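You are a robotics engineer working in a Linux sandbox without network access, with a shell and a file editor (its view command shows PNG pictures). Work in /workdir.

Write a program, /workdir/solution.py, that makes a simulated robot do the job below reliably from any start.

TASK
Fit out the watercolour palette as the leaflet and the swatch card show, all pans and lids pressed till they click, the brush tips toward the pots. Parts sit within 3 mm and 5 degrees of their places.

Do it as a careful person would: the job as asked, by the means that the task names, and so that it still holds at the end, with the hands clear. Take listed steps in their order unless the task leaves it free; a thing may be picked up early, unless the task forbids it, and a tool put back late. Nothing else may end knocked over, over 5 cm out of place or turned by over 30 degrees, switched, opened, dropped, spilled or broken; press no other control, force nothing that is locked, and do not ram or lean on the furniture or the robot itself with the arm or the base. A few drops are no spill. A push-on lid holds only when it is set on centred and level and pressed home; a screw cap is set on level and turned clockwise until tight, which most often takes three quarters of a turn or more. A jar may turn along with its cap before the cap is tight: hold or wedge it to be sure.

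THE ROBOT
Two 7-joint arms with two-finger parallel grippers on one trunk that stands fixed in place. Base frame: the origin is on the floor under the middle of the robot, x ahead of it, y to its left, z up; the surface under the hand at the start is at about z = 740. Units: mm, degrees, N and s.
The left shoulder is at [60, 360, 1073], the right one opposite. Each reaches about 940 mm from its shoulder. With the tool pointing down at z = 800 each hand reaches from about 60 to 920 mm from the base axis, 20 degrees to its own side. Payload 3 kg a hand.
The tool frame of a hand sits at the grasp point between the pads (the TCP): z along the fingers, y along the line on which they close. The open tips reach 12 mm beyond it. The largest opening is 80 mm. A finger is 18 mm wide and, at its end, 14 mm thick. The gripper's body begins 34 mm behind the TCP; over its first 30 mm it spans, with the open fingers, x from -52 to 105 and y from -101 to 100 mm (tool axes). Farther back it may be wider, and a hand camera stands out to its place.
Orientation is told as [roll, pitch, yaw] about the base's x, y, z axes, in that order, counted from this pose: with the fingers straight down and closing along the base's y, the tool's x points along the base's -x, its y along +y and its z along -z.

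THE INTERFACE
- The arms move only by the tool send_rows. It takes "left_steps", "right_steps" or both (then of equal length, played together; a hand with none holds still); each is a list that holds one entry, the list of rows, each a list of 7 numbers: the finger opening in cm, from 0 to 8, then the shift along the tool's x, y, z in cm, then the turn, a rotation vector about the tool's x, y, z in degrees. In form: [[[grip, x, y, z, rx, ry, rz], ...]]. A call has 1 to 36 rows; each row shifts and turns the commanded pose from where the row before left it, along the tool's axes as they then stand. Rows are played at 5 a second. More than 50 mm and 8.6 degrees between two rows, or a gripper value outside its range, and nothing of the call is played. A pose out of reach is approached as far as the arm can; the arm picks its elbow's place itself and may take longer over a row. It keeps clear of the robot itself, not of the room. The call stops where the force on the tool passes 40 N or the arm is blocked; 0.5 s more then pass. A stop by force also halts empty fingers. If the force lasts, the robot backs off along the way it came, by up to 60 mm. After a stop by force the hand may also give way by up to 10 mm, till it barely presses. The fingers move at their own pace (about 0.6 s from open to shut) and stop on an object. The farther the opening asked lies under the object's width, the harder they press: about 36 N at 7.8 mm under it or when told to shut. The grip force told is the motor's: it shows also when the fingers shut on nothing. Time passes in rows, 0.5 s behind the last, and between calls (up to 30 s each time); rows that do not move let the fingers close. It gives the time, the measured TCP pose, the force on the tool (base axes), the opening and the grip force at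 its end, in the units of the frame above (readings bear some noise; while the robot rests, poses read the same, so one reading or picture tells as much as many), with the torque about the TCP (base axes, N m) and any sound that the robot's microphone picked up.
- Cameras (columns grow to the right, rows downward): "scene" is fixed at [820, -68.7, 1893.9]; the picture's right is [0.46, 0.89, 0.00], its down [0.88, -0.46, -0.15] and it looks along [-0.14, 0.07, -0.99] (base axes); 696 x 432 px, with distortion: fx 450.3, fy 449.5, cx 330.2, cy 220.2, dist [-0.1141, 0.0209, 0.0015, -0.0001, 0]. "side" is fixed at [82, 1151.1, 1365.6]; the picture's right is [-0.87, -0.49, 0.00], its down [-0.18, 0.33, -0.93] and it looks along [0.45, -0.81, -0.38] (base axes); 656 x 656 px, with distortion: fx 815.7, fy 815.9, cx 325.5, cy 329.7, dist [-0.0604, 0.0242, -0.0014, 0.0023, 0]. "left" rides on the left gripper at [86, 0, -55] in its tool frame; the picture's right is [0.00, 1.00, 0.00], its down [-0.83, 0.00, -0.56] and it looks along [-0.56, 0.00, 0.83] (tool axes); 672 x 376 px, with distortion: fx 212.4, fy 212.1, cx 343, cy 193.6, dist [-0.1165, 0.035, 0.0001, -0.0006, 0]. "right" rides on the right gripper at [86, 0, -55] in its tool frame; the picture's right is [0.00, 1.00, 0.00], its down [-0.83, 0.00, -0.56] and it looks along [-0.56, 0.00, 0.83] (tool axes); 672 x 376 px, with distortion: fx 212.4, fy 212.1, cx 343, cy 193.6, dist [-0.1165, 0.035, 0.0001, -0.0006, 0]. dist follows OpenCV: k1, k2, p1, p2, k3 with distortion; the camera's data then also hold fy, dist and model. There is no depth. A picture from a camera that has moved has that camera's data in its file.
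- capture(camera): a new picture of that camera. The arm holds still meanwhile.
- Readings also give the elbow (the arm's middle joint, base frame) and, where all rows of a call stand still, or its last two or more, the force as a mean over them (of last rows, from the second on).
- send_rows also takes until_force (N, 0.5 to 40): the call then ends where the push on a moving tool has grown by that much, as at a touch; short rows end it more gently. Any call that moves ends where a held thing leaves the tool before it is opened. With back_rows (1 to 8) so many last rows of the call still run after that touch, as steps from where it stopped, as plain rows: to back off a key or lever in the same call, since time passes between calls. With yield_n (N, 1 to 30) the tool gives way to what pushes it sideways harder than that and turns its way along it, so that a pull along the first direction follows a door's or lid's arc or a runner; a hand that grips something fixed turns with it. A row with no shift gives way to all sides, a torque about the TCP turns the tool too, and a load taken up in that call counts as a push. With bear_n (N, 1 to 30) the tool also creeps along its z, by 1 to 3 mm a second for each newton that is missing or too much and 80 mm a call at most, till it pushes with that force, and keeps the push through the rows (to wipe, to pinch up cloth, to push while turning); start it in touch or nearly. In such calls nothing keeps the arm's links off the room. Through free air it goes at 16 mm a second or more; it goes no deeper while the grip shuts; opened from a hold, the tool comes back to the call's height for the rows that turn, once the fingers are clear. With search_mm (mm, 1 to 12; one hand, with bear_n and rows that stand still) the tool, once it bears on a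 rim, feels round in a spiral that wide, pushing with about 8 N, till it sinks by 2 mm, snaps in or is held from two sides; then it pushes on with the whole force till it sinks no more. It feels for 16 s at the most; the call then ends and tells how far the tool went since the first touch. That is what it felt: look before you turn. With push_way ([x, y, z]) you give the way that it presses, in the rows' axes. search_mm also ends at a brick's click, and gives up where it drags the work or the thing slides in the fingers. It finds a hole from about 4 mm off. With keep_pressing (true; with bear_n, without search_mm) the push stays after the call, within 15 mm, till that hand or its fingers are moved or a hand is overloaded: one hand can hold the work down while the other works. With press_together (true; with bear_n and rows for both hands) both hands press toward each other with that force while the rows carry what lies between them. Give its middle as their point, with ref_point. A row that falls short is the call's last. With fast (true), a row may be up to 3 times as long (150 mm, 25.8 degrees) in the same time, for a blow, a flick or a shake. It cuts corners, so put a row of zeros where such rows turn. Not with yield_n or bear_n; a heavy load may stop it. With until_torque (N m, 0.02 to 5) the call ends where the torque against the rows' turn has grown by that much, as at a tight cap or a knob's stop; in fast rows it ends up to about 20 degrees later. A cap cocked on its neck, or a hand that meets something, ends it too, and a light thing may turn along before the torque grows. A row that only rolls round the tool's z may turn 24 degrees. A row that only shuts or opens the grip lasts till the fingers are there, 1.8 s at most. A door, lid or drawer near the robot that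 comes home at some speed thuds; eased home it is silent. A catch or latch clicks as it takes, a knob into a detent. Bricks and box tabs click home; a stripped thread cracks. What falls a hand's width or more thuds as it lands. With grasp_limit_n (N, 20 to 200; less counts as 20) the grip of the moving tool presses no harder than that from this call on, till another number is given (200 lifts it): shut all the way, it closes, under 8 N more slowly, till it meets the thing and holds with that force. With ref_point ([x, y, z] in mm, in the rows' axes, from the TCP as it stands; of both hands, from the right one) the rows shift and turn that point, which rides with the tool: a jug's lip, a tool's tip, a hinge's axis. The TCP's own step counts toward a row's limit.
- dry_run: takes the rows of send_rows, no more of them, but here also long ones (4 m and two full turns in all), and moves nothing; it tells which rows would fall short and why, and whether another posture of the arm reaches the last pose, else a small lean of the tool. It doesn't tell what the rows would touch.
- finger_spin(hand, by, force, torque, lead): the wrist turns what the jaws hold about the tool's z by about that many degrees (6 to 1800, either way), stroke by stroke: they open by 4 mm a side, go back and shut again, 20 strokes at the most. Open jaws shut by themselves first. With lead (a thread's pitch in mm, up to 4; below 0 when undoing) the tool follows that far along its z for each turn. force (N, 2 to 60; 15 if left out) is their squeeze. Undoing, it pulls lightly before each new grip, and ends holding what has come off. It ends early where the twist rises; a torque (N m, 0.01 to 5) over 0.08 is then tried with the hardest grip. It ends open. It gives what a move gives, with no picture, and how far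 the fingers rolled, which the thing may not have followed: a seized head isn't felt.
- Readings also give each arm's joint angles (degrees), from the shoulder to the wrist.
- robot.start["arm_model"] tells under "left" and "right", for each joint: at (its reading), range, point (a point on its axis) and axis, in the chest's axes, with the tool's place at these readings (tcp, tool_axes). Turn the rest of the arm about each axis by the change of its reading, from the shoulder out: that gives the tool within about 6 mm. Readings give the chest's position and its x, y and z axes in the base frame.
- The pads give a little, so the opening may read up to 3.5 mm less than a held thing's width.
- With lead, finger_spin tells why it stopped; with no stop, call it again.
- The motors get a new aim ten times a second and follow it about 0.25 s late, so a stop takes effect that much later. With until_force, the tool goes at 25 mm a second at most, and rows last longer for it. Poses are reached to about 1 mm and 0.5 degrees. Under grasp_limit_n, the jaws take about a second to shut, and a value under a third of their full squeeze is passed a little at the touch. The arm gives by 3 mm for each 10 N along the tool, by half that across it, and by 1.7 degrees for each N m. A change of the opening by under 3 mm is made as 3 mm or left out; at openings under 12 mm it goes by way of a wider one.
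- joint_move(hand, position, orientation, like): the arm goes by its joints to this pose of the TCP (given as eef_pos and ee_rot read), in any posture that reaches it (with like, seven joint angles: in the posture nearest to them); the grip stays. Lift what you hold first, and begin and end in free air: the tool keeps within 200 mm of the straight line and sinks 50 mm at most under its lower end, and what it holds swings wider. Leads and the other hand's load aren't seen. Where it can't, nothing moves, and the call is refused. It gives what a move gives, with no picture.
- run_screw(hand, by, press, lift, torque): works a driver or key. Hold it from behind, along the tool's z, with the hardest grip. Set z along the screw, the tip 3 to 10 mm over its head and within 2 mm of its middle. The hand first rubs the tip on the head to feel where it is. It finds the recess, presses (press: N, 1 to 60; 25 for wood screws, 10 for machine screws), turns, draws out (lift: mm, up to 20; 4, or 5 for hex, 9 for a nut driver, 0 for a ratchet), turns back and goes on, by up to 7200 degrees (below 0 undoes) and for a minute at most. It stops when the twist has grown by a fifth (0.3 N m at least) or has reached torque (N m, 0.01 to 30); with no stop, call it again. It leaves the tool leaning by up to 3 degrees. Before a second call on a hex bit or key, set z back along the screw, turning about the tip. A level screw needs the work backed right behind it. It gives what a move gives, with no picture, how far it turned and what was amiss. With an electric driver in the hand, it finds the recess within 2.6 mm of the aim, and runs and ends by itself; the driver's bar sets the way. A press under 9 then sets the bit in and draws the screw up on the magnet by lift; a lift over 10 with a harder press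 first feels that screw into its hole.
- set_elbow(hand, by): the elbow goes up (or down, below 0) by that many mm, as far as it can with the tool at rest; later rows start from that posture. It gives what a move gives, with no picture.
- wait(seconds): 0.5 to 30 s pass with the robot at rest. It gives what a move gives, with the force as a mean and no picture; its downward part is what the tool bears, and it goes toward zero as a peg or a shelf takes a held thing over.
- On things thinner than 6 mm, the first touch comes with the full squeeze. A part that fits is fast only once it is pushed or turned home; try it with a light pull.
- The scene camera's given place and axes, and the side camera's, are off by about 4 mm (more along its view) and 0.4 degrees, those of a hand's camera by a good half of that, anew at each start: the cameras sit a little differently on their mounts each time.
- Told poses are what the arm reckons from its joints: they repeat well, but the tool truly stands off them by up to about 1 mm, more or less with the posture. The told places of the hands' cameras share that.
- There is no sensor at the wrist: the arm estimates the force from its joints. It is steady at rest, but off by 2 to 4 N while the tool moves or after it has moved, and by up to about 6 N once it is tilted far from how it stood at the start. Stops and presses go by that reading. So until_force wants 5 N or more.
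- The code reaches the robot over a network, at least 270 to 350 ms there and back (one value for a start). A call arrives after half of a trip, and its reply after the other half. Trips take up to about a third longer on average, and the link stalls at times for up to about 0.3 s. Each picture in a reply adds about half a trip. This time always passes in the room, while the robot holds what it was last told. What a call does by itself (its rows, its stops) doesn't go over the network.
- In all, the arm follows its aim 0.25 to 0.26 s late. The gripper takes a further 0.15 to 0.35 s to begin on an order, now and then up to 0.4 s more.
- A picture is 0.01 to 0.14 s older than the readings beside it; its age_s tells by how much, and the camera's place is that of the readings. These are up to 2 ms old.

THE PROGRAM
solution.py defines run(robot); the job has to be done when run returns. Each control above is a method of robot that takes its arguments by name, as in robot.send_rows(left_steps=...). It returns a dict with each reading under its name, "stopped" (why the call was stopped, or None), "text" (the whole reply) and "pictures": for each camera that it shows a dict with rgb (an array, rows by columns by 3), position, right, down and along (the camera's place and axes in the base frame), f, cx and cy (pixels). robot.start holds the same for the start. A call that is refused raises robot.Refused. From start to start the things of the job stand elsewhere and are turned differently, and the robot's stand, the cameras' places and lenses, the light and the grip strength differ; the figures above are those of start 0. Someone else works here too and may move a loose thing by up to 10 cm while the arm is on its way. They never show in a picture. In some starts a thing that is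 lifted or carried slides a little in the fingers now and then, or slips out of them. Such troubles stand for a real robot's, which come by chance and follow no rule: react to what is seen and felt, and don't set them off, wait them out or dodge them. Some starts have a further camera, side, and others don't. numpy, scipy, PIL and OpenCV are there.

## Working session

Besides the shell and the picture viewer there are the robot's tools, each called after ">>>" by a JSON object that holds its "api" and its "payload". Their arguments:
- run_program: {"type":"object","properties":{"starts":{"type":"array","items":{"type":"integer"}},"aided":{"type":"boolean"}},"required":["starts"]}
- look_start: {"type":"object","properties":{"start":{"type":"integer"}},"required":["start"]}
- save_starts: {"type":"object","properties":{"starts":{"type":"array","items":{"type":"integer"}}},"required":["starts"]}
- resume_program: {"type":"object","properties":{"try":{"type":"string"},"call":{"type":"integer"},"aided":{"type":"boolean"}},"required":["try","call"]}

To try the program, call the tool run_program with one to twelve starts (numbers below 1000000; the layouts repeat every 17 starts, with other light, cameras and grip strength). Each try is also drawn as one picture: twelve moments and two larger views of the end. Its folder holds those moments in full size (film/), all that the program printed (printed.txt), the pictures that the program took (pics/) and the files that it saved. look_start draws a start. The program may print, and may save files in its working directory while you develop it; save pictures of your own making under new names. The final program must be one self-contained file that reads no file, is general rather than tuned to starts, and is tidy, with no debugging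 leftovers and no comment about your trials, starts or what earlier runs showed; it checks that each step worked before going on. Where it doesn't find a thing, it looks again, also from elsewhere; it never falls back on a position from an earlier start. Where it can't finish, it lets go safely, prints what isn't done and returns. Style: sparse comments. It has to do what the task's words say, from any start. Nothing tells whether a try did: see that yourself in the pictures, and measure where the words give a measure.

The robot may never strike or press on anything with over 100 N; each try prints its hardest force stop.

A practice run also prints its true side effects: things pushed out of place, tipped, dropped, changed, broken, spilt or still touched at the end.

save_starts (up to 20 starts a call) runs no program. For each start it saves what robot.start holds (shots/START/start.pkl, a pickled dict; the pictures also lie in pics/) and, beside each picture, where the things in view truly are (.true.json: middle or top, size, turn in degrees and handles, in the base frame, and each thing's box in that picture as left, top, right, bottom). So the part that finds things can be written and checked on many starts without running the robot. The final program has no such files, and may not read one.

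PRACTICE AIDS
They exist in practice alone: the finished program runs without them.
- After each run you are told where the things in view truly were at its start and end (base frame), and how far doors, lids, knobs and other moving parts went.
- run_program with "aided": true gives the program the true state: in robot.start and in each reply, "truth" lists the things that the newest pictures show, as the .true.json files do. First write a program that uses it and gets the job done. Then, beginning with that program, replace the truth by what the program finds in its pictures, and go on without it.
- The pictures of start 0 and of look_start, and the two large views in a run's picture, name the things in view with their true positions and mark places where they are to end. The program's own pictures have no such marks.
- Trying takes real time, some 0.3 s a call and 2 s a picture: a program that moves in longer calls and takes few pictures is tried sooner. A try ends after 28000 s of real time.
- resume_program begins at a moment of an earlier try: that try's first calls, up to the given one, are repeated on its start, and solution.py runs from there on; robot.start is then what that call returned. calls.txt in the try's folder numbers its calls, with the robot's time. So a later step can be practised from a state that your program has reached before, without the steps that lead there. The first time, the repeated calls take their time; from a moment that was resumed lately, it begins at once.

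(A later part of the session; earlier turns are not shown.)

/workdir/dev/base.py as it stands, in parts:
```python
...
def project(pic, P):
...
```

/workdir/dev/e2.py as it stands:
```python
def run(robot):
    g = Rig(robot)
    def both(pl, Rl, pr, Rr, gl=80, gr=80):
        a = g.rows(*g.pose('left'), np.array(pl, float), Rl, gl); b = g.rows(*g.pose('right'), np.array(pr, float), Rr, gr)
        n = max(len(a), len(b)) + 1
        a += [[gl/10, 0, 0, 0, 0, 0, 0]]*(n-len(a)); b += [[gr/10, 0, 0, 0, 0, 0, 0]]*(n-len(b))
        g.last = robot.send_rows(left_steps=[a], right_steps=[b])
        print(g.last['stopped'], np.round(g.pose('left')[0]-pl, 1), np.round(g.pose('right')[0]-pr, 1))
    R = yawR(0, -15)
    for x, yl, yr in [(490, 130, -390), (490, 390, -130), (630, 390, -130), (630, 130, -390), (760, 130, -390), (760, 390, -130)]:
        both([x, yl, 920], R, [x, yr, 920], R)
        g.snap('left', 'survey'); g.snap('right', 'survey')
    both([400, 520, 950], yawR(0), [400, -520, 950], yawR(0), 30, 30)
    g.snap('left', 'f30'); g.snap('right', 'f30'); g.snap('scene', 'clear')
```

>>> {"api": "run_program", "payload": {"starts": [0,1,2]}}

```text
start 0: the program ran to its end; ended at 24 s after 22 calls; force stops 0; side effects: none; picture: runs/003_start0/film.png
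truly, at the start (base frame, mm): watercolour palette middle [590.0, 0.0, 753.0], turned -90.0 degrees; water pot middle [863.0, -423.0, 759.0], turned -87.0 degrees; water pot middle [684.0, -297.0, 759.0], turned -107.0 degrees; watercolour brush middle [757.0, 202.0, 758.0], turned -87.0 degrees; watercolour brush middle [717.0, 200.0, 758.0], turned -87.0 degrees; watercolour pan middle [425.0, -430.0, 746.0], turned 0.0 degrees; watercolour pan middle [450.0, 211.0, 746.0], turned 143.0 degrees; watercolour pan middle [577.0, -331.0, 746.0], turned 92.0 degrees; watercolour pan middle [550.0, 244.0, 746.0], turned -2.0 degrees; watercolour pan middle [693.0, 336.0, 746.0], turned 76.0 degrees; watercolour pan middle [515.0, -189.0, 746.0], turned 40.0 degrees; watercolour pan middle [719.0, 60.0, 746.0], turned 159.0 degrees; watercolour pan middle [738.0, -172.0, 746.0], turned -7.0 degrees; watercolour pan middle [484.0, -270.0, 746.0], turned -156.0 degrees; watercolour pan middle [411.0, -14.0, 746.0], turned 172.0 degrees; watercolour pan middle [463.0, 105.0, 746.0], turned 172.0 degrees
truly, at the end (base frame, mm): watercolour palette middle [590.0, 0.0, 753.0], turned -90.0 degrees; water pot middle [863.0, -423.0, 759.0], turned -87.0 degrees; water pot middle [684.0, -297.0, 759.0], turned -107.0 degrees; watercolour brush middle [757.0, 202.0, 758.0], turned -87.0 degrees; watercolour brush middle [717.0, 200.0, 758.0], turned -87.0 degrees; watercolour pan middle [425.0, -430.0, 746.0], turned 0.0 degrees; watercolour pan middle [450.0, 211.0, 746.0], turned 143.0 degrees; watercolour pan middle [577.0, -331.0, 746.0], turned 92.0 degrees; watercolour pan middle [550.0, 244.0, 746.0], turned -2.0 degrees; watercolour pan middle [693.0, 336.0,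 746.0], turned 76.0 degrees; watercolour pan middle [515.0, -189.0, 746.0], turned 40.0 degrees; watercolour pan middle [719.0, 60.0, 746.0], turned 159.0 degrees; watercolour pan middle [738.0, -172.0, 746.0], turned -7.0 degrees; watercolour pan middle [484.0, -270.0, 746.0], turned -156.0 degrees; watercolour pan middle [411.0, -14.0, 746.0], turned 172.0 degrees; watercolour pan middle [463.0, 105.0, 746.0], turned 172.0 degrees
None [-0.1 -0.5  0.1] [-0.3 -0.3  0.1]
None [-0.4  0.7 -0.5] [ 0.7  1.2 -0.3]
None [ 0.2 -0.9 -0.7] [-0.5 -1.9 -0.6]
None [-0.4  0.2  1.4] [0.3 0.7 1.9]
None [-0.1  0.   0. ] [0.3 0.3 0.1]
None [-0.1 -0.1 -1.7] [-0.1 -0.5 -0.8]
None [-0.1 -1.3 -0.7] [-0.8  1.9 -1.2]

start 1: the program ran to its end; ended at 23 s after 22 calls; force stops 0; side effects: none; picture: runs/003_start1/film.png
truly, at the start (base frame, mm): watercolour palette middle [640.0, 0.0, 753.0], turned -90.0 degrees; water pot middle [816.0, -471.0, 759.0], turned -86.0 degrees; water pot middle [704.0, -229.0, 759.0], turned 111.0 degrees; watercolour brush middle [763.0, 276.0, 758.0], turned -92.0 degrees; watercolour brush middle [723.0, 277.0, 758.0], turned -92.0 degrees; watercolour pan middle [644.0, -235.0, 746.0], turned -46.0 degrees; watercolour pan middle [549.0, 269.0, 746.0], turned -95.0 degrees; watercolour pan middle [367.0, -148.0, 746.0], turned 172.0 degrees; watercolour pan middle [434.0, -2.0, 746.0], turned -92.0 degrees; watercolour pan middle [770.0, 122.0, 746.0], turned -133.0 degrees; watercolour pan middle [757.0, -368.0, 746.0], turned -168.0 degrees; watercolour pan middle [643.0, 302.0, 746.0], turned -41.0 degrees; watercolour pan middle [548.0, -219.0, 746.0], turned -168.0 degrees; watercolour pan middle [765.0, -222.0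, 746.0], turned 54.0 degrees; watercolour pan middle [474.0, 146.0, 746.0], turned -79.0 degrees; watercolour pan middle [617.0, 236.0, 746.0], turned -154.0 degrees
truly, at the end (base frame, mm): watercolour palette middle [640.0, 0.0, 753.0], turned -90.0 degrees; water pot middle [816.0, -471.0, 759.0], turned -86.0 degrees; water pot middle [704.0, -229.0, 759.0], turned 111.0 degrees; watercolour brush middle [763.0, 276.0, 758.0], turned -92.0 degrees; watercolour brush middle [723.0, 277.0, 758.0], turned -92.0 degrees; watercolour pan middle [644.0, -235.0, 746.0], turned -46.0 degrees; watercolour pan middle [549.0, 269.0, 746.0], turned -95.0 degrees; watercolour pan middle [367.0, -148.0, 746.0], turned 172.0 degrees; watercolour pan middle [434.0, -2.0, 746.0], turned -92.0 degrees; watercolour pan middle [770.0, 122.0, 746.0], turned -133.0 degrees; watercolour pan middle [757.0, -368.0, 746.0], turned -168.0 degrees; watercolour pan middle [643.0, 302.0, 746.0], turned -41.0 degrees; watercolour pan middle [548.0, -219.0, 746.0], turned -168.0 degrees; watercolour pan middle [765.0, -222.0, 746.0], turned 54.0 degrees; watercolour pan middle [474.0, 146.0, 746.0], turned -79.0 degrees; watercolour pan middle [617.0, 236.0, 746.0], turned -154.0 degrees
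None [-0.7  0.1 -0.3] [0.6 0.2 0.7]
None [ 0.7  0.1 -0.5] [0.  0.  0.1]
None [ 0.   0.3 -0.8] [-0.4 -0.7 -0.2]
None [ 1.2 -0.2  0.8] [ 0.4  0.4 -1.3]
None [-0.1  0.1 -0.2] [-0.3  0.4  0.5]
None [0.9 1.4 0. ] [-1.   1.  -0.3]
None [-0.1 -2.7 -0.6] [ 0.8 -1.8  0. ]

start 2: the program ran to its end; ended at 25 s after 22 calls; force stops 0; side effects: none; picture: runs/003_start2/film.png
truly, at the start (base frame, mm): watercolour palette middle [690.0, 0.0, 753.0], turned -90.0 degrees; water pot middle [560.0, -274.0, 759.0], turned 174.0 degrees; water pot middle [680.0, -481.0, 759.0], turned -157.0 degrees; watercolour brush middle [804.0, 312.0, 758.0], turned -92.0 degrees; watercolour brush middle [764.0, 313.0, 758.0], turned -92.0 degrees; watercolour pan middle [572.0, -123.0, 746.0], turned -8.0 degrees; watercolour pan middle [669.0, 225.0, 746.0], turned 167.0 degrees; watercolour pan middle [695.0, -278.0, 746.0], turned 7.0 degrees; watercolour pan middle [459.0, 402.0, 746.0], turned 173.0 degrees; watercolour pan middle [831.0, 160.0, 746.0], turned 152.0 degrees; watercolour pan middle [829.0, -68.0, 746.0], turned -165.0 degrees; watercolour pan middle [655.0, 372.0, 746.0], turned 34.0 degrees; watercolour pan middle [817.0, -200.0, 746.0], turned 150.0 degrees; watercolour pan middle [818.0, -123.0, 746.0], turned 171.0 degrees; watercolour pan middle [754.0, 176.0, 746.0], turned 97.0 degrees; watercolour pan middle [664.0, 276.0, 746.0], turned -80.0 degrees
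truly, at the end (base frame, mm): watercolour palette middle [690.0, 0.0, 753.0], turned -90.0 degrees; water pot middle [560.0, -274.0, 759.0], turned 174.0 degrees; water pot middle [680.0, -481.0, 759.0], turned -157.0 degrees; watercolour brush middle [804.0, 312.0, 758.0], turned -92.0 degrees; watercolour brush middle [764.0, 313.0, 758.0], turned -92.0 degrees; watercolour pan middle [572.0, -123.0, 746.0], turned -8.0 degrees; watercolour pan middle [669.0, 225.0, 746.0], turned 167.0 degrees; watercolour pan middle [695.0, -278.0, 746.0], turned 7.0 degrees; watercolour pan middle [459.0, 402.0, 746.0], turned 173.0 degrees; watercolour pan middle [831.0, 160.0, 746.0], turned 152.0 degrees; watercolour pan middle [829.0, -68.0, 746.0], turned -165.0 degrees; watercolour pan middle [655.0, 372.0, 746.0], turned 34.0 degrees; watercolour pan middle [817.0, -200.0, 746.0], turned 150.0 degrees; watercolour pan middle [818.0, -123.0, 746.0], turned 171.0 degrees; watercolour pan middle [754.0, 176.0, 746.0], turned 97.0 degrees; watercolour pan middle [664.0, 276.0, 746.0], turned -80.0 degrees
None [-0.6  0.4 -0.3] [-0.4 -0.2 -0.1]
None [ 0.5  0.2 -0.7] [0.4 0.7 1.2]
None [ 0.3  0.2 -0.6] [ 0.4 -1.2 -0.6]
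None [ 0.4 -0.2  1. ] [0.2 2.1 0.3]
None [-0.5  0.2  0. ] [-0.6 -1.4 -0.8]
None [0.3 0.2 0.1] [0.5 0.  0.3]
None [ 0.1 -0.6  0.9] [-0.8  0.6  0.5]
```

```bash
cd /workdir && cat > dev/util.py <<'EOF'
import glob, pickle, json, numpy as np, cv2
from base import *
def snaps(d, pat='*'): return [pickle.load(open(f, 'rb')) for f in sorted(glob.glob(f'/workdir/runs/{d}/snap_{pat}.pkl'))]
def ortho(pic, x0, x1, y0, y1, z, res=1.0):
    xs = np.arange(x1, x0, -res); ys = np.arange(y1, y0, -res)
    X, Y = np.meshgrid(xs, ys, indexing='ij')
    P = np.stack([X, Y, np.full_like(X, z)], -1)
    uv = project(pic, P).astype(np.float32)
    ok = ((P - pic['position']) @ pic['along']) > 0.3*np.linalg.norm(P - pic['position'], axis=-1)
    uv[~ok] = -10
    return cv2.remap(pic['rgb'], uv[..., 0], uv[..., 1], cv2.INTER_CUBIC)
def save(n, im): cv2.imwrite(f'/workdir/v/{n}.png', np.ascontiguousarray(im[..., ::-1]) if im.ndim == 3 else im)
def tile(ims, cols):
    ims = list(ims)
    while len(ims) % cols: ims.append(np.zeros_like(ims[0]))
    return np.vstack([np.hstack(ims[i:i+cols]) for i in range(0, len(ims), cols)])
EOF
cd dev && python3 -c "
from util import *
s=snaps('003_start1','*survey')
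save('a',tile([s[i]['rgb'][::-1,::-1] for i in (0,3,7,6,9,10)],2))
"
```

```text
(no output)
```

View /workdir/v/a.png

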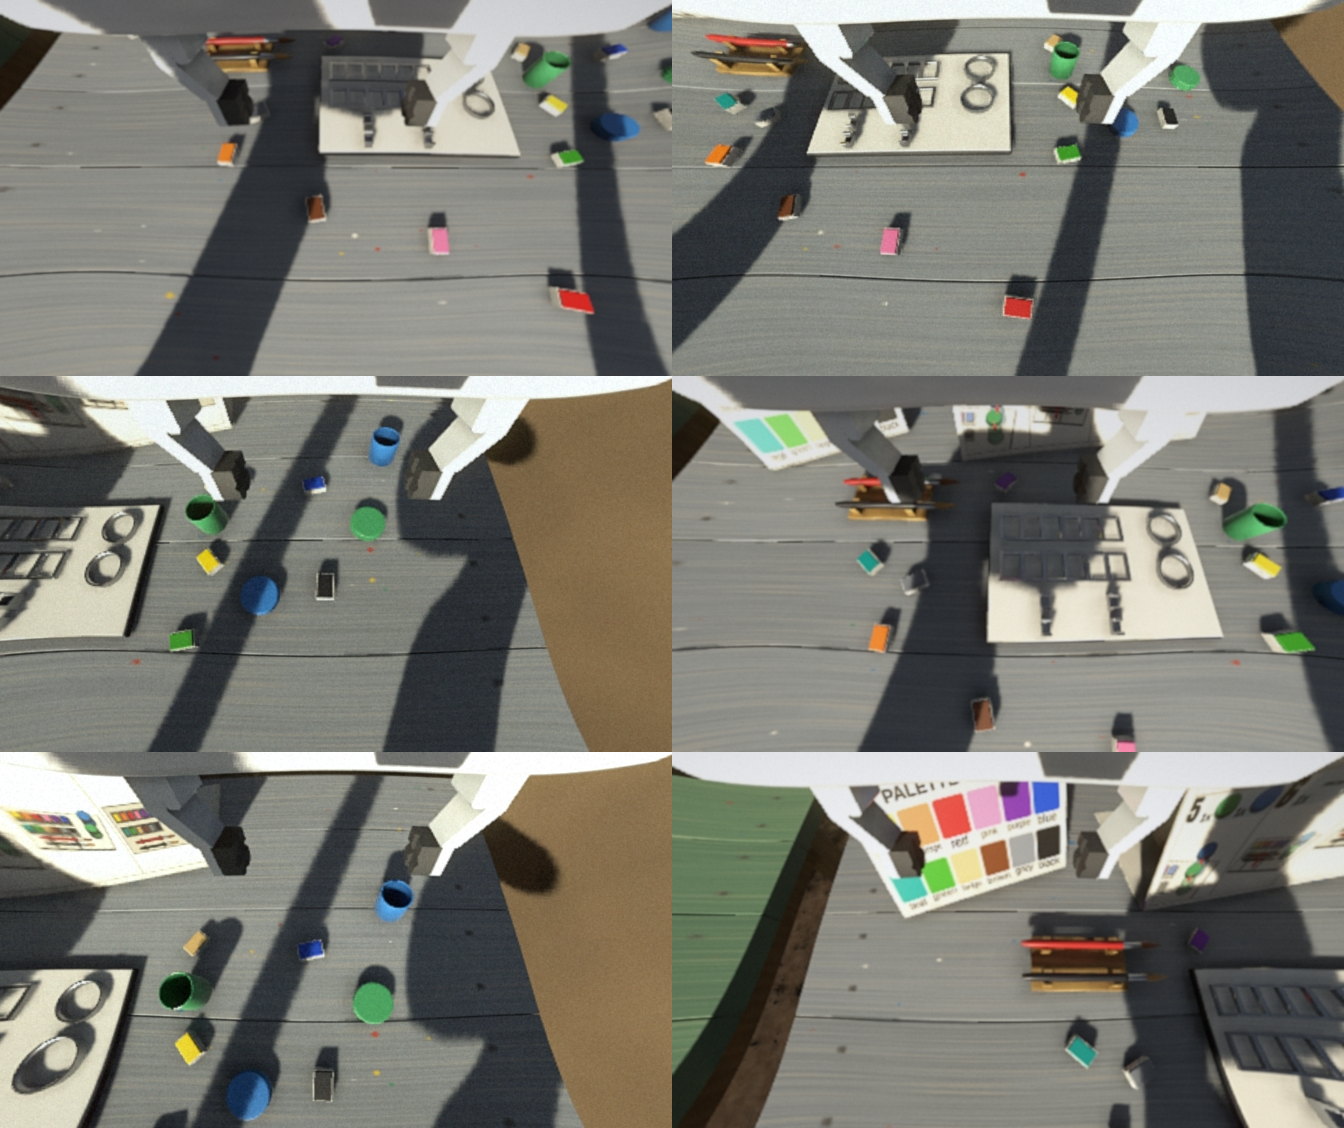

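```bash
cd /workdir && sed -i "s/^        print(g.last\['stopped'\].*$/        if g.last['stopped']: print(g.last['stopped'])/" dev/e2.py && cat dev/base.py dev/e2.py > solution.py
```

```text
(no output)
```

>>> {"api": "run_program", "payload": {"starts": [3,4,5,6,7,8,9]}}

```text
start 3: the program ran to its end; ended at 24 s after 22 calls; force stops 0; side effects: none; picture: runs/004_start3/film.png
truly, at the start (base frame, mm): watercolour palette middle [646.0, -102.0, 753.0], turned -91.0 degrees; water pot middle [720.0, -456.0, 759.0], turned -88.0 degrees; water pot middle [853.0, -424.0, 759.0], turned -23.0 degrees; watercolour brush middle [717.0, 167.0, 758.0], turned -86.0 degrees; watercolour brush middle [677.0, 164.0, 758.0], turned -86.0 degrees; watercolour pan middle [663.0, -296.0, 746.0], turned 103.0 degrees; watercolour pan middle [558.0, 105.0, 746.0], turned -43.0 degrees; watercolour pan middle [767.0, -17.0, 746.0], turned -8.0 degrees; watercolour pan middle [716.0, 387.0, 746.0], turned -5.0 degrees; watercolour pan middle [615.0, 186.0, 746.0], turned 101.0 degrees; watercolour pan middle [426.0, -54.0, 746.0], turned -68.0 degrees; watercolour pan middle [485.0, -6.0, 746.0], turned -165.0 degrees; watercolour pan middle [579.0, -301.0, 746.0], turned 117.0 degrees; watercolour pan middle [637.0, -358.0, 746.0], turned -55.0 degrees; watercolour pan middle [530.0, 315.0, 746.0], turned 172.0 degrees; watercolour pan middle [452.0, 267.0, 746.0], turned 38.0 degrees
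truly, at the end (base frame, mm): watercolour palette middle [646.0, -102.0, 753.0], turned -91.0 degrees; water pot middle [720.0, -456.0, 759.0], turned -88.0 degrees; water pot middle [853.0, -424.0, 759.0], turned -23.0 degrees; watercolour brush middle [717.0, 167.0, 758.0], turned -86.0 degrees; watercolour brush middle [677.0, 164.0, 758.0], turned -86.0 degrees; watercolour pan middle [663.0, -296.0, 746.0], turned 103.0 degrees; watercolour pan middle [558.0, 105.0, 746.0], turned -43.0 degrees; watercolour pan middle [767.0, -17.0, 746.0], turned -8.0 degrees; watercolour pan middle [716.0, 387.0, 746.0], turned -5.0 degrees; watercolour pan middle [615.0, 186.0, 746.0], turned 101.0 degrees; watercolour pan middle [426.0, -54.0, 746.0], turned -68.0 degrees; watercolour pan middle [485.0, -6.0, 746.0], turned -165.0 degrees; watercolour pan middle [579.0, -301.0, 746.0], turned 117.0 degrees; watercolour pan middle [637.0, -358.0, 746.0], turned -55.0 degrees; watercolour pan middle [530.0, 315.0, 746.0], turned 172.0 degrees; watercolour pan middle [452.0, 267.0, 746.0], turned 38.0 degrees

start 4: the program ran to its end; ended at 24 s after 22 calls; force stops 0; side effects: none; picture: runs/004_start4/film.png
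truly, at the start (base frame, mm): watercolour palette middle [632.0, 24.0, 753.0], turned -97.0 degrees; water pot middle [720.0, -260.0, 759.0], turned -157.0 degrees; water pot middle [399.0, -322.0, 759.0], turned 158.0 degrees; watercolour brush middle [717.0, 322.0, 758.0], turned -88.0 degrees; watercolour brush middle [677.0, 320.0, 758.0], turned -88.0 degrees; watercolour pan middle [621.0, -292.0, 746.0], turned -106.0 degrees; watercolour pan middle [623.0, 365.0, 746.0], turned 59.0 degrees; watercolour pan middle [433.0, -390.0, 746.0], turned 160.0 degrees; watercolour pan middle [759.0, 317.0, 746.0], turned 7.0 degrees; watercolour pan middle [518.0, 218.0, 746.0], turned 129.0 degrees; watercolour pan middle [499.0, -300.0, 746.0], turned 3.0 degrees; watercolour pan middle [350.0, 118.0, 746.0], turned -69.0 degrees; watercolour pan middle [753.0, -361.0, 746.0], turned -164.0 degrees; watercolour pan middle [779.0, -485.0, 746.0], turned -23.0 degrees; watercolour pan middle [524.0, 407.0, 746.0], turned -10.0 degrees; watercolour pan middle [461.0, 330.0, 746.0], turned -99.0 degrees
truly, at the end (base frame, mm): watercolour palette middle [632.0, 24.0, 753.0], turned -97.0 degrees; water pot middle [720.0, -260.0, 759.0], turned -157.0 degrees; water pot middle [399.0, -322.0, 759.0], turned 158.0 degrees; watercolour brush middle [717.0, 322.0, 758.0], turned -88.0 degrees; watercolour brush middle [677.0, 320.0, 758.0], turned -88.0 degrees; watercolour pan middle [621.0, -292.0, 746.0], turned -106.0 degrees; watercolour pan middle [623.0, 365.0, 746.0], turned 59.0 degrees; watercolour pan middle [433.0, -390.0, 746.0], turned 160.0 degrees; watercolour pan middle [759.0, 317.0, 746.0], turned 7.0 degrees; watercolour pan middle [518.0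, 218.0, 746.0], turned 129.0 degrees; watercolour pan middle [499.0, -300.0, 746.0], turned 3.0 degrees; watercolour pan middle [350.0, 118.0, 746.0], turned -69.0 degrees; watercolour pan middle [753.0, -361.0, 746.0], turned -164.0 degrees; watercolour pan middle [779.0, -485.0, 746.0], turned -23.0 degrees; watercolour pan middle [524.0, 407.0, 746.0], turned -10.0 degrees; watercolour pan middle [461.0, 330.0, 746.0], turned -99.0 degrees

start 5: the program ran to its end; ended at 23 s after 22 calls; force stops 0; side effects: none; picture: runs/004_start5/film.png
truly, at the start (base frame, mm): watercolour palette middle [586.0, 40.0, 753.0], turned 166.0 degrees; water pot middle [816.0, -37.0, 759.0], turned 71.0 degrees; water pot middle [817.0, -171.0, 759.0], turned 53.0 degrees; watercolour brush middle [828.0, 286.0, 758.0], turned -88.0 degrees; watercolour brush middle [788.0, 285.0, 758.0], turned -88.0 degrees; watercolour pan middle [645.0, -244.0, 746.0], turned -24.0 degrees; watercolour pan middle [631.0, 211.0, 746.0], turned -170.0 degrees; watercolour pan middle [566.0, -341.0, 746.0], turned -153.0 degrees; watercolour pan middle [810.0, 41.0, 746.0], turned 109.0 degrees; watercolour pan middle [772.0, 423.0, 746.0], turned 114.0 degrees; watercolour pan middle [804.0, -333.0, 746.0], turned -20.0 degrees; watercolour pan middle [644.0, 319.0, 746.0], turned 79.0 degrees; watercolour pan middle [525.0, -136.0, 746.0], turned 102.0 degrees; watercolour pan middle [877.0, -282.0, 746.0], turned -64.0 degrees; watercolour pan middle [805.0, 137.0, 746.0], turned 50.0 degrees; watercolour pan middle [699.0, 251.0, 746.0], turned -85.0 degrees
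truly, at the end (base frame, mm): watercolour palette middle [586.0, 40.0, 753.0], turned 166.0 degrees; water pot middle [816.0, -37.0, 759.0], turned 71.0 degrees; water pot middle [817.0, -171.0, 759.0], turned 53.0 degrees; watercolour brush middle [828.0, 286.0, 758.0], turned -88.0 degrees; watercolour brush middle [788.0, 285.0, 758.0], turned -88.0 degrees; watercolour pan middle [645.0, -244.0, 746.0], turned -24.0 degrees; watercolour pan middle [631.0, 211.0, 746.0], turned -170.0 degrees; watercolour pan middle [566.0, -341.0, 746.0], turned -153.0 degrees; watercolour pan middle [810.0, 41.0, 746.0], turned 109.0 degrees; watercolour pan middle [772.0, 423.0, 746.0], turned 114.0 degrees; watercolour pan middle [804.0, -333.0, 746.0], turned -20.0 degrees; watercolour pan middle [644.0, 319.0, 746.0], turned 79.0 degrees; watercolour pan middle [525.0, -136.0, 746.0], turned 102.0 degrees; watercolour pan middle [877.0, -282.0, 746.0], turned -64.0 degrees; watercolour pan middle [805.0, 137.0, 746.0], turned 50.0 degrees; watercolour pan middle [699.0, 251.0, 746.0], turned -85.0 degrees

start 6: the program ran to its end; ended at 23 s after 22 calls; force stops 0; side effects: none; picture: runs/004_start6/film.png
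truly, at the start (base frame, mm): watercolour palette middle [619.0, -5.0, 753.0], turned -176.0 degrees; water pot middle [865.0, -422.0, 759.0], turned -139.0 degrees; water pot middle [660.0, -176.0, 759.0], turned 24.0 degrees; watercolour brush middle [802.0, 270.0, 758.0], turned -95.0 degrees; watercolour brush middle [762.0, 273.0, 758.0], turned -95.0 degrees; watercolour pan middle [817.0, -551.0, 746.0], turned -59.0 degrees; watercolour pan middle [808.0, 108.0, 746.0], turned 0.0 degrees; watercolour pan middle [469.0, -245.0, 746.0], turned 89.0 degrees; watercolour pan middle [715.0, 190.0, 746.0], turned -177.0 degrees; watercolour pan middle [669.0, 144.0, 746.0], turned 58.0 degrees; watercolour pan middle [852.0, -327.0, 746.0], turned 179.0 degrees; watercolour pan middle [623.0, 305.0, 746.0], turned -84.0 degrees; watercolour pan middle [711.0, -351.0, 746.0], turned 68.0 degrees; watercolour pan middle [734.0, -462.0, 746.0], turned -61.0 degrees; watercolour pan middle [625.0, 207.0, 746.0], turned -168.0 degrees; watercolour pan middle [864.0, 230.0, 746.0], turned 0.0 degrees
truly, at the end (base frame, mm): watercolour palette middle [619.0, -5.0, 753.0], turned -176.0 degrees; water pot middle [865.0, -422.0, 759.0], turned -139.0 degrees; water pot middle [660.0, -176.0, 759.0], turned 24.0 degrees; watercolour brush middle [802.0, 270.0, 758.0], turned -95.0 degrees; watercolour brush middle [762.0, 273.0, 758.0], turned -95.0 degrees; watercolour pan middle [817.0, -551.0, 746.0], turned -59.0 degrees; watercolour pan middle [808.0, 108.0, 746.0], turned 0.0 degrees; watercolour pan middle [469.0, -245.0, 746.0], turned 89.0 degrees; watercolour pan middle [715.0, 190.0, 746.0], turned -177.0 degrees; watercolour pan middle [669.0, 144.0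, 746.0], turned 58.0 degrees; watercolour pan middle [852.0, -327.0, 746.0], turned 179.0 degrees; watercolour pan middle [623.0, 305.0, 746.0], turned -84.0 degrees; watercolour pan middle [711.0, -351.0, 746.0], turned 68.0 degrees; watercolour pan middle [734.0, -462.0, 746.0], turned -61.0 degrees; watercolour pan middle [625.0, 207.0, 746.0], turned -168.0 degrees; watercolour pan middle [864.0, 230.0, 746.0], turned 0.0 degrees

start 7: the program ran to its end; ended at 28 s after 22 calls; force stops 0; side effects: none; picture: runs/004_start7/film.png
truly, at the start (base frame, mm): watercolour palette middle [589.0, -10.0, 753.0], turned -170.0 degrees; water pot middle [807.0, -424.0, 759.0], turned 39.0 degrees; water pot middle [589.0, -463.0, 759.0], turned -35.0 degrees; watercolour brush middle [817.0, 241.0, 758.0], turned -90.0 degrees; watercolour brush middle [777.0, 241.0, 758.0], turned -90.0 degrees; watercolour pan middle [755.0, -181.0, 746.0], turned 30.0 degrees; watercolour pan middle [552.0, 218.0, 746.0], turned -55.0 degrees; watercolour pan middle [564.0, -172.0, 746.0], turned 177.0 degrees; watercolour pan middle [561.0, 279.0, 746.0], turned 93.0 degrees; watercolour pan middle [625.0, 206.0, 746.0], turned 163.0 degrees; watercolour pan middle [690.0, -288.0, 746.0], turned 25.0 degrees; watercolour pan middle [671.0, 326.0, 746.0], turned 53.0 degrees; watercolour pan middle [418.0, -216.0, 746.0], turned -132.0 degrees; watercolour pan middle [791.0, -267.0, 746.0], turned -163.0 degrees; watercolour pan middle [597.0, 135.0, 746.0], turned 96.0 degrees; watercolour pan middle [699.0, 440.0, 746.0], turned -150.0 degrees
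truly, at the end (base frame, mm): watercolour palette middle [589.0, -10.0, 753.0], turned -170.0 degrees; water pot middle [807.0, -424.0, 759.0], turned 39.0 degrees; water pot middle [589.0, -463.0, 759.0], turned -35.0 degrees; watercolour brush middle [817.0, 241.0, 758.0], turned -90.0 degrees; watercolour brush middle [777.0, 241.0, 758.0], turned -90.0 degrees; watercolour pan middle [755.0, -181.0, 746.0], turned 30.0 degrees; watercolour pan middle [552.0, 218.0, 746.0], turned -55.0 degrees; watercolour pan middle [564.0, -172.0, 746.0], turned 177.0 degrees; watercolour pan middle [561.0, 279.0, 746.0], turned 93.0 degrees; watercolour pan middle [625.0, 206.0, 746.0], turned 163.0 degrees; watercolour pan middle [690.0, -288.0, 746.0], turned 25.0 degrees; watercolour pan middle [671.0, 326.0, 746.0], turned 53.0 degrees; watercolour pan middle [418.0, -216.0, 746.0], turned -132.0 degrees; watercolour pan middle [791.0, -267.0, 746.0], turned -163.0 degrees; watercolour pan middle [597.0, 135.0, 746.0], turned 96.0 degrees; watercolour pan middle [699.0, 440.0, 746.0], turned -150.0 degrees

start 8: the program ran to its end; ended at 24 s after 22 calls; force stops 0; side effects: none; picture: runs/004_start8/film.png
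truly, at the start (base frame, mm): watercolour palette middle [486.0, 39.0, 753.0], turned -119.0 degrees; water pot middle [468.0, -205.0, 759.0], turned 89.0 degrees; water pot middle [543.0, -309.0, 759.0], turned -50.0 degrees; watercolour brush middle [730.0, 233.0, 758.0], turned -96.0 degrees; watercolour brush middle [690.0, 238.0, 758.0], turned -96.0 degrees; watercolour pan middle [684.0, -16.0, 746.0], turned -65.0 degrees; watercolour pan middle [538.0, 455.0, 746.0], turned -9.0 degrees; watercolour pan middle [496.0, -399.0, 746.0], turned 173.0 degrees; watercolour pan middle [632.0, 317.0, 746.0], turned -51.0 degrees; watercolour pan middle [406.0, 275.0, 746.0], turned -11.0 degrees; watercolour pan middle [697.0, -420.0, 746.0], turned -22.0 degrees; watercolour pan middle [443.0, 381.0, 746.0], turned -35.0 degrees; watercolour pan middle [711.0, -101.0, 746.0], turned -137.0 degrees; watercolour pan middle [655.0, -204.0, 746.0], turned 143.0 degrees; watercolour pan middle [580.0, 303.0, 746.0], turned -60.0 degrees; watercolour pan middle [730.0, 68.0, 746.0], turned -68.0 degrees
truly, at the end (base frame, mm): watercolour palette middle [486.0, 39.0, 753.0], turned -119.0 degrees; water pot middle [468.0, -205.0, 759.0], turned 89.0 degrees; water pot middle [543.0, -309.0, 759.0], turned -50.0 degrees; watercolour brush middle [730.0, 233.0, 758.0], turned -96.0 degrees; watercolour brush middle [690.0, 238.0, 758.0], turned -96.0 degrees; watercolour pan middle [684.0, -16.0, 746.0], turned -65.0 degrees; watercolour pan middle [538.0, 455.0, 746.0], turned -9.0 degrees; watercolour pan middle [496.0, -399.0, 746.0], turned 173.0 degrees; watercolour pan middle [632.0, 317.0, 746.0], turned -51.0 degrees; watercolour pan middle [406.0,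 275.0, 746.0], turned -11.0 degrees; watercolour pan middle [697.0, -420.0, 746.0], turned -22.0 degrees; watercolour pan middle [443.0, 381.0, 746.0], turned -35.0 degrees; watercolour pan middle [711.0, -101.0, 746.0], turned -137.0 degrees; watercolour pan middle [655.0, -204.0, 746.0], turned 143.0 degrees; watercolour pan middle [580.0, 303.0, 746.0], turned -60.0 degrees; watercolour pan middle [730.0, 68.0, 746.0], turned -68.0 degrees

start 9: the program ran to its end; ended at 23 s after 22 calls; force stops 0; side effects: none; picture: runs/004_start9/film.png
truly, at the start (base frame, mm): watercolour palette middle [537.0, 20.0, 753.0], turned -83.0 degrees; water pot middle [833.0, -452.0, 759.0], turned 171.0 degrees; water pot middle [747.0, -275.0, 759.0], turned -77.0 degrees; watercolour brush middle [770.0, 299.0, 758.0], turned -90.0 degrees; watercolour brush middle [730.0, 299.0, 758.0], turned -90.0 degrees; watercolour pan middle [560.0, -194.0, 746.0], turned -54.0 degrees; watercolour pan middle [461.0, 392.0, 746.0], turned -87.0 degrees; watercolour pan middle [624.0, -281.0, 746.0], turned 4.0 degrees; watercolour pan middle [650.0, 218.0, 746.0], turned -86.0 degrees; watercolour pan middle [750.0, 65.0, 746.0], turned -116.0 degrees; watercolour pan middle [472.0, -382.0, 746.0], turned 90.0 degrees; watercolour pan middle [521.0, 341.0, 746.0], turned -125.0 degrees; watercolour pan middle [738.0, -447.0, 746.0], turned 66.0 degrees; watercolour pan middle [700.0, -123.0, 746.0], turned 150.0 degrees; watercolour pan middle [752.0, 422.0, 746.0], turned 50.0 degrees; watercolour pan middle [540.0, 263.0, 746.0], turned 10.0 degrees
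truly, at the end (base frame, mm): watercolour palette middle [537.0, 20.0, 753.0], turned -83.0 degrees; water pot middle [833.0, -452.0, 759.0], turned 171.0 degrees; water pot middle [747.0, -275.0, 759.0], turned -77.0 degrees; watercolour brush middle [770.0, 299.0, 758.0], turned -90.0 degrees; watercolour brush middle [730.0, 299.0, 758.0], turned -90.0 degrees; watercolour pan middle [560.0, -194.0, 746.0], turned -54.0 degrees; watercolour pan middle [461.0, 392.0, 746.0], turned -87.0 degrees; watercolour pan middle [624.0, -281.0, 746.0], turned 4.0 degrees; watercolour pan middle [650.0, 218.0, 746.0], turned -86.0 degrees; watercolour pan middle [750.0, 65.0, 746.0], turned -116.0 degrees; watercolour pan middle [472.0, -382.0, 746.0], turned 90.0 degrees; watercolour pan middle [521.0, 341.0, 746.0], turned -125.0 degrees; watercolour pan middle [738.0, -447.0, 746.0], turned 66.0 degrees; watercolour pan middle [700.0, -123.0, 746.0], turned 150.0 degrees; watercolour pan middle [752.0, 422.0, 746.0], turned 50.0 degrees; watercolour pan middle [540.0, 263.0, 746.0], turned 10.0 degrees
```

>>> {"api": "run_program", "payload": {"starts": [10,11,12,13,14,15,16]}}

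```text
start 10: the program ran to its end; ended at 26 s after 22 calls; force stops 0; side effects: none; picture: runs/005_start10/film.png
truly, at the start (base frame, mm): watercolour palette middle [576.0, -92.0, 753.0], turned 165.0 degrees; water pot middle [881.0, -420.0, 759.0], turned -179.0 degrees; water pot middle [733.0, -336.0, 759.0], turned -170.0 degrees; watercolour brush middle [683.0, 287.0, 758.0], turned -62.0 degrees; watercolour brush middle [648.0, 268.0, 758.0], turned -62.0 degrees; watercolour pan middle [536.0, -462.0, 746.0], turned -83.0 degrees; watercolour pan middle [580.0, 151.0, 746.0], turned 171.0 degrees; watercolour pan middle [449.0, -305.0, 746.0], turned -80.0 degrees; watercolour pan middle [481.0, 85.0, 746.0], turned 6.0 degrees; watercolour pan middle [396.0, 288.0, 746.0], turned 84.0 degrees; watercolour pan middle [605.0, -367.0, 746.0], turned 138.0 degrees; watercolour pan middle [644.0, 87.0, 746.0], turned 17.0 degrees; watercolour pan middle [816.0, -364.0, 746.0], turned 171.0 degrees; watercolour pan middle [780.0, -214.0, 746.0], turned 109.0 degrees; watercolour pan middle [539.0, 178.0, 746.0], turned -173.0 degrees; watercolour pan middle [784.0, 59.0, 746.0], turned 102.0 degrees
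truly, at the end (base frame, mm): watercolour palette middle [576.0, -92.0, 753.0], turned 165.0 degrees; water pot middle [881.0, -420.0, 759.0], turned -179.0 degrees; water pot middle [733.0, -336.0, 759.0], turned -170.0 degrees; watercolour brush middle [683.0, 287.0, 758.0], turned -62.0 degrees; watercolour brush middle [648.0, 268.0, 758.0], turned -62.0 degrees; watercolour pan middle [536.0, -462.0, 746.0], turned -83.0 degrees; watercolour pan middle [580.0, 151.0, 746.0], turned 171.0 degrees; watercolour pan middle [449.0, -305.0, 746.0], turned -80.0 degrees; watercolour pan middle [481.0, 85.0, 746.0], turned 6.0 degrees; watercolour pan middle [396.0, 288.0, 746.0], turned 84.0 degrees; watercolour pan middle [605.0, -367.0, 746.0], turned 138.0 degrees; watercolour pan middle [644.0, 87.0, 746.0], turned 17.0 degrees; watercolour pan middle [816.0, -364.0, 746.0], turned 171.0 degrees; watercolour pan middle [780.0, -214.0, 746.0], turned 109.0 degrees; watercolour pan middle [539.0, 178.0, 746.0], turned -173.0 degrees; watercolour pan middle [784.0, 59.0, 746.0], turned 102.0 degrees

start 11: the program ran to its end; ended at 25 s after 22 calls; force stops 0; side effects: none; picture: runs/005_start11/film.png
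truly, at the start (base frame, mm): watercolour palette middle [690.0, 0.0, 753.0], turned -90.0 degrees; water pot middle [486.0, -84.0, 759.0], turned 87.0 degrees; water pot middle [804.0, -255.0, 759.0], turned 167.0 degrees; watercolour brush middle [744.0, 264.0, 758.0], turned -102.0 degrees; watercolour brush middle [705.0, 272.0, 758.0], turned -102.0 degrees; watercolour pan middle [505.0, -163.0, 746.0], turned 88.0 degrees; watercolour pan middle [604.0, 405.0, 746.0], turned -74.0 degrees; watercolour pan middle [821.0, -155.0, 746.0], turned -137.0 degrees; watercolour pan middle [527.0, 248.0, 746.0], turned -148.0 degrees; watercolour pan middle [567.0, 22.0, 746.0], turned -6.0 degrees; watercolour pan middle [841.0, -440.0, 746.0], turned 41.0 degrees; watercolour pan middle [486.0, 64.0, 746.0], turned 69.0 degrees; watercolour pan middle [474.0, 1.0, 746.0], turned -47.0 degrees; watercolour pan middle [609.0, -337.0, 746.0], turned 145.0 degrees; watercolour pan middle [509.0, 113.0, 746.0], turned -66.0 degrees; watercolour pan middle [841.0, 72.0, 746.0], turned 6.0 degrees
truly, at the end (base frame, mm): watercolour palette middle [690.0, 0.0, 753.0], turned -90.0 degrees; water pot middle [486.0, -84.0, 759.0], turned 87.0 degrees; water pot middle [804.0, -255.0, 759.0], turned 167.0 degrees; watercolour brush middle [744.0, 264.0, 758.0], turned -102.0 degrees; watercolour brush middle [705.0, 272.0, 758.0], turned -102.0 degrees; watercolour pan middle [505.0, -163.0, 746.0], turned 88.0 degrees; watercolour pan middle [604.0, 405.0, 746.0], turned -74.0 degrees; watercolour pan middle [821.0, -155.0, 746.0], turned -137.0 degrees; watercolour pan middle [527.0, 248.0, 746.0], turned -148.0 degrees; watercolour pan middle [567.0, 22.0, 746.0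], turned -6.0 degrees; watercolour pan middle [841.0, -440.0, 746.0], turned 41.0 degrees; watercolour pan middle [486.0, 64.0, 746.0], turned 69.0 degrees; watercolour pan middle [474.0, 1.0, 746.0], turned -47.0 degrees; watercolour pan middle [609.0, -337.0, 746.0], turned 145.0 degrees; watercolour pan middle [509.0, 113.0, 746.0], turned -66.0 degrees; watercolour pan middle [841.0, 72.0, 746.0], turned 6.0 degrees

start 12: the program ran to its end; ended at 25 s after 22 calls; force stops 0; side effects: none; picture: runs/005_start12/film.png
truly, at the start (base frame, mm): watercolour palette middle [444.0, 30.0, 753.0], turned 174.0 degrees; water pot middle [566.0, -225.0, 759.0], turned 87.0 degrees; water pot middle [690.0, -260.0, 759.0], turned -52.0 degrees; watercolour brush middle [715.0, 300.0, 758.0], turned -62.0 degrees; watercolour brush middle [679.0, 282.0, 758.0], turned -62.0 degrees; watercolour pan middle [609.0, -433.0, 746.0], turned -119.0 degrees; watercolour pan middle [647.0, 92.0, 746.0], turned -165.0 degrees; watercolour pan middle [428.0, -286.0, 746.0], turned 102.0 degrees; watercolour pan middle [468.0, 169.0, 746.0], turned -131.0 degrees; watercolour pan middle [452.0, 396.0, 746.0], turned 4.0 degrees; watercolour pan middle [539.0, -338.0, 746.0], turned 103.0 degrees; watercolour pan middle [400.0, 270.0, 746.0], turned -70.0 degrees; watercolour pan middle [567.0, -288.0, 746.0], turned 23.0 degrees; watercolour pan middle [649.0, -331.0, 746.0], turned 48.0 degrees; watercolour pan middle [565.0, 394.0, 746.0], turned -17.0 degrees; watercolour pan middle [661.0, -47.0, 746.0], turned 45.0 degrees
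truly, at the end (base frame, mm): watercolour palette middle [444.0, 30.0, 753.0], turned 174.0 degrees; water pot middle [566.0, -225.0, 759.0], turned 87.0 degrees; water pot middle [690.0, -260.0, 759.0], turned -52.0 degrees; watercolour brush middle [715.0, 300.0, 758.0], turned -62.0 degrees; watercolour brush middle [679.0, 282.0, 758.0], turned -62.0 degrees; watercolour pan middle [609.0, -433.0, 746.0], turned -119.0 degrees; watercolour pan middle [647.0, 92.0, 746.0], turned -165.0 degrees; watercolour pan middle [428.0, -286.0, 746.0], turned 102.0 degrees; watercolour pan middle [468.0, 169.0, 746.0], turned -131.0 degrees; watercolour pan middle [452.0, 396.0, 746.0], turned 4.0 degrees; watercolour pan middle [539.0, -338.0, 746.0], turned 103.0 degrees; watercolour pan middle [400.0, 270.0, 746.0], turned -70.0 degrees; watercolour pan middle [567.0, -288.0, 746.0], turned 23.0 degrees; watercolour pan middle [649.0, -331.0, 746.0], turned 48.0 degrees; watercolour pan middle [565.0, 394.0, 746.0], turned -17.0 degrees; watercolour pan middle [661.0, -47.0, 746.0], turned 45.0 degrees

start 13: the program ran to its end; ended at 25 s after 22 calls; force stops 0; side effects: none; picture: runs/005_start13/film.png
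truly, at the start (base frame, mm): watercolour palette middle [494.0, 35.0, 753.0], turned -157.0 degrees; water pot middle [616.0, -367.0, 759.0], turned 8.0 degrees; water pot middle [454.0, -392.0, 759.0], turned -102.0 degrees; watercolour brush middle [806.0, 317.0, 758.0], turned -109.0 degrees; watercolour brush middle [769.0, 331.0, 758.0], turned -109.0 degrees; watercolour pan middle [721.0, -253.0, 746.0], turned 26.0 degrees; watercolour pan middle [559.0, 440.0, 746.0], turned -44.0 degrees; watercolour pan middle [693.0, -320.0, 746.0], turned -82.0 degrees; watercolour pan middle [614.0, 259.0, 746.0], turned 167.0 degrees; watercolour pan middle [544.0, 225.0, 746.0], turned -65.0 degrees; watercolour pan middle [619.0, -277.0, 746.0], turned -91.0 degrees; watercolour pan middle [575.0, 333.0, 746.0], turned 17.0 degrees; watercolour pan middle [521.0, -228.0, 746.0], turned -179.0 degrees; watercolour pan middle [561.0, -481.0, 746.0], turned -135.0 degrees; watercolour pan middle [769.0, 63.0, 746.0], turned 19.0 degrees; watercolour pan middle [613.0, 384.0, 746.0], turned -28.0 degrees
truly, at the end (base frame, mm): watercolour palette middle [494.0, 35.0, 753.0], turned -157.0 degrees; water pot middle [616.0, -367.0, 759.0], turned 8.0 degrees; water pot middle [454.0, -392.0, 759.0], turned -102.0 degrees; watercolour brush middle [806.0, 317.0, 758.0], turned -109.0 degrees; watercolour brush middle [769.0, 331.0, 758.0], turned -109.0 degrees; watercolour pan middle [721.0, -253.0, 746.0], turned 26.0 degrees; watercolour pan middle [559.0, 440.0, 746.0], turned -44.0 degrees; watercolour pan middle [693.0, -320.0, 746.0], turned -82.0 degrees; watercolour pan middle [614.0, 259.0, 746.0], turned 167.0 degrees; watercolour pan middle [544.0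, 225.0, 746.0], turned -65.0 degrees; watercolour pan middle [619.0, -277.0, 746.0], turned -91.0 degrees; watercolour pan middle [575.0, 333.0, 746.0], turned 17.0 degrees; watercolour pan middle [521.0, -228.0, 746.0], turned -179.0 degrees; watercolour pan middle [561.0, -481.0, 746.0], turned -135.0 degrees; watercolour pan middle [769.0, 63.0, 746.0], turned 19.0 degrees; watercolour pan middle [613.0, 384.0, 746.0], turned -28.0 degrees

start 14: the program ran to its end; ended at 23 s after 22 calls; force stops 0; side effects: none; picture: runs/005_start14/film.png
truly, at the start (base frame, mm): watercolour palette middle [417.0, -13.0, 753.0], turned 24.0 degrees; water pot middle [702.0, -115.0, 759.0], turned 149.0 degrees; water pot middle [553.0, -323.0, 759.0], turned 38.0 degrees; watercolour brush middle [694.0, 216.0, 758.0], turned -95.0 degrees; watercolour brush middle [654.0, 220.0, 758.0], turned -95.0 degrees; watercolour pan middle [825.0, -328.0, 746.0], turned 153.0 degrees; watercolour pan middle [741.0, 369.0, 746.0], turned -68.0 degrees; watercolour pan middle [396.0, -447.0, 746.0], turned 177.0 degrees; watercolour pan middle [669.0, 54.0, 746.0], turned 33.0 degrees; watercolour pan middle [429.0, 237.0, 746.0], turned 30.0 degrees; watercolour pan middle [622.0, 28.0, 746.0], turned -180.0 degrees; watercolour pan middle [500.0, 176.0, 746.0], turned 99.0 degrees; watercolour pan middle [370.0, -275.0, 746.0], turned 93.0 degrees; watercolour pan middle [626.0, -313.0, 746.0], turned -105.0 degrees; watercolour pan middle [635.0, -65.0, 746.0], turned 132.0 degrees; watercolour pan middle [497.0, 297.0, 746.0], turned 73.0 degrees
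truly, at the end (base frame, mm): watercolour palette middle [417.0, -13.0, 753.0], turned 24.0 degrees; water pot middle [702.0, -115.0, 759.0], turned 149.0 degrees; water pot middle [553.0, -323.0, 759.0], turned 38.0 degrees; watercolour brush middle [694.0, 216.0, 758.0], turned -95.0 degrees; watercolour brush middle [654.0, 220.0, 758.0], turned -95.0 degrees; watercolour pan middle [825.0, -328.0, 746.0], turned 153.0 degrees; watercolour pan middle [741.0, 369.0, 746.0], turned -68.0 degrees; watercolour pan middle [396.0, -447.0, 746.0], turned 177.0 degrees; watercolour pan middle [669.0, 54.0, 746.0], turned 33.0 degrees; watercolour pan middle [429.0, 237.0, 746.0], turned 30.0 degrees; watercolour pan middle [622.0, 28.0, 746.0], turned -180.0 degrees; watercolour pan middle [500.0, 176.0, 746.0], turned 99.0 degrees; watercolour pan middle [370.0, -275.0, 746.0], turned 93.0 degrees; watercolour pan middle [626.0, -313.0, 746.0], turned -105.0 degrees; watercolour pan middle [635.0, -65.0, 746.0], turned 132.0 degrees; watercolour pan middle [497.0, 297.0, 746.0], turned 73.0 degrees

start 15: the program ran to its end; ended at 26 s after 22 calls; force stops 0; side effects: none; picture: runs/005_start15/film.png
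truly, at the start (base frame, mm): watercolour palette middle [579.0, -66.0, 753.0], turned -87.0 degrees; water pot middle [630.0, -267.0, 759.0], turned 92.0 degrees; water pot middle [896.0, -409.0, 759.0], turned 170.0 degrees; watercolour brush middle [710.0, 308.0, 758.0], turned -80.0 degrees; watercolour brush middle [670.0, 301.0, 758.0], turned -80.0 degrees; watercolour pan middle [712.0, -98.0, 746.0], turned 175.0 degrees; watercolour pan middle [390.0, 18.0, 746.0], turned 157.0 degrees; watercolour pan middle [368.0, -193.0, 746.0], turned 156.0 degrees; watercolour pan middle [395.0, 97.0, 746.0], turned -114.0 degrees; watercolour pan middle [440.0, 264.0, 746.0], turned -64.0 degrees; watercolour pan middle [443.0, -100.0, 746.0], turned 32.0 degrees; watercolour pan middle [564.0, 241.0, 746.0], turned 23.0 degrees; watercolour pan middle [718.0, -350.0, 746.0], turned 146.0 degrees; watercolour pan middle [634.0, -404.0, 746.0], turned -144.0 degrees; watercolour pan middle [679.0, 146.0, 746.0], turned 125.0 degrees; watercolour pan middle [726.0, 84.0, 746.0], turned 177.0 degrees
truly, at the end (base frame, mm): watercolour palette middle [579.0, -66.0, 753.0], turned -87.0 degrees; water pot middle [630.0, -267.0, 759.0], turned 92.0 degrees; water pot middle [896.0, -409.0, 759.0], turned 170.0 degrees; watercolour brush middle [710.0, 308.0, 758.0], turned -80.0 degrees; watercolour brush middle [670.0, 301.0, 758.0], turned -80.0 degrees; watercolour pan middle [712.0, -98.0, 746.0], turned 175.0 degrees; watercolour pan middle [390.0, 18.0, 746.0], turned 157.0 degrees; watercolour pan middle [368.0, -193.0, 746.0], turned 156.0 degrees; watercolour pan middle [395.0, 97.0, 746.0], turned -114.0 degrees; watercolour pan middle [440.0, 264.0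, 746.0], turned -64.0 degrees; watercolour pan middle [443.0, -100.0, 746.0], turned 32.0 degrees; watercolour pan middle [564.0, 241.0, 746.0], turned 23.0 degrees; watercolour pan middle [718.0, -350.0, 746.0], turned 146.0 degrees; watercolour pan middle [634.0, -404.0, 746.0], turned -144.0 degrees; watercolour pan middle [679.0, 146.0, 746.0], turned 125.0 degrees; watercolour pan middle [726.0, 84.0, 746.0], turned 177.0 degrees

start 16: the program ran to its end; ended at 26 s after 22 calls; force stops 0; side effects: none; picture: runs/005_start16/film.png
truly, at the start (base frame, mm): watercolour palette middle [566.0, 104.0, 753.0], turned -82.0 degrees; water pot middle [599.0, -370.0, 759.0], turned 72.0 degrees; water pot middle [788.0, -77.0, 759.0], turned 8.0 degrees; watercolour brush middle [765.0, 307.0, 758.0], turned -95.0 degrees; watercolour brush middle [725.0, 311.0, 758.0], turned -95.0 degrees; watercolour pan middle [697.0, -172.0, 746.0], turned -78.0 degrees; watercolour pan middle [674.0, 512.0, 746.0], turned 147.0 degrees; watercolour pan middle [595.0, -126.0, 746.0], turned 21.0 degrees; watercolour pan middle [649.0, 387.0, 746.0], turned -35.0 degrees; watercolour pan middle [775.0, 21.0, 746.0], turned 145.0 degrees; watercolour pan middle [400.0, -73.0, 746.0], turned 15.0 degrees; watercolour pan middle [553.0, 316.0, 746.0], turned -113.0 degrees; watercolour pan middle [512.0, -168.0, 746.0], turned -55.0 degrees; watercolour pan middle [790.0, -278.0, 746.0], turned -89.0 degrees; watercolour pan middle [438.0, 314.0, 746.0], turned -145.0 degrees; watercolour pan middle [531.0, 428.0, 746.0], turned -103.0 degrees
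truly, at the end (base frame, mm): watercolour palette middle [566.0, 104.0, 753.0], turned -82.0 degrees; water pot middle [599.0, -370.0, 759.0], turned 72.0 degrees; water pot middle [788.0, -77.0, 759.0], turned 8.0 degrees; watercolour brush middle [765.0, 307.0, 758.0], turned -95.0 degrees; watercolour brush middle [725.0, 311.0, 758.0], turned -95.0 degrees; watercolour pan middle [697.0, -172.0, 746.0], turned -78.0 degrees; watercolour pan middle [674.0, 512.0, 746.0], turned 147.0 degrees; watercolour pan middle [595.0, -126.0, 746.0], turned 21.0 degrees; watercolour pan middle [649.0, 387.0, 746.0], turned -35.0 degrees; watercolour pan middle [775.0, 21.0, 746.0], turned 145.0 degrees; watercolour pan middle [400.0, -73.0, 746.0], turned 15.0 degrees; watercolour pan middle [553.0, 316.0, 746.0], turned -113.0 degrees; watercolour pan middle [512.0, -168.0, 746.0], turned -55.0 degrees; watercolour pan middle [790.0, -278.0, 746.0], turned -89.0 degrees; watercolour pan middle [438.0, 314.0, 746.0], turned -145.0 degrees; watercolour pan middle [531.0, 428.0, 746.0], turned -103.0 degrees
```

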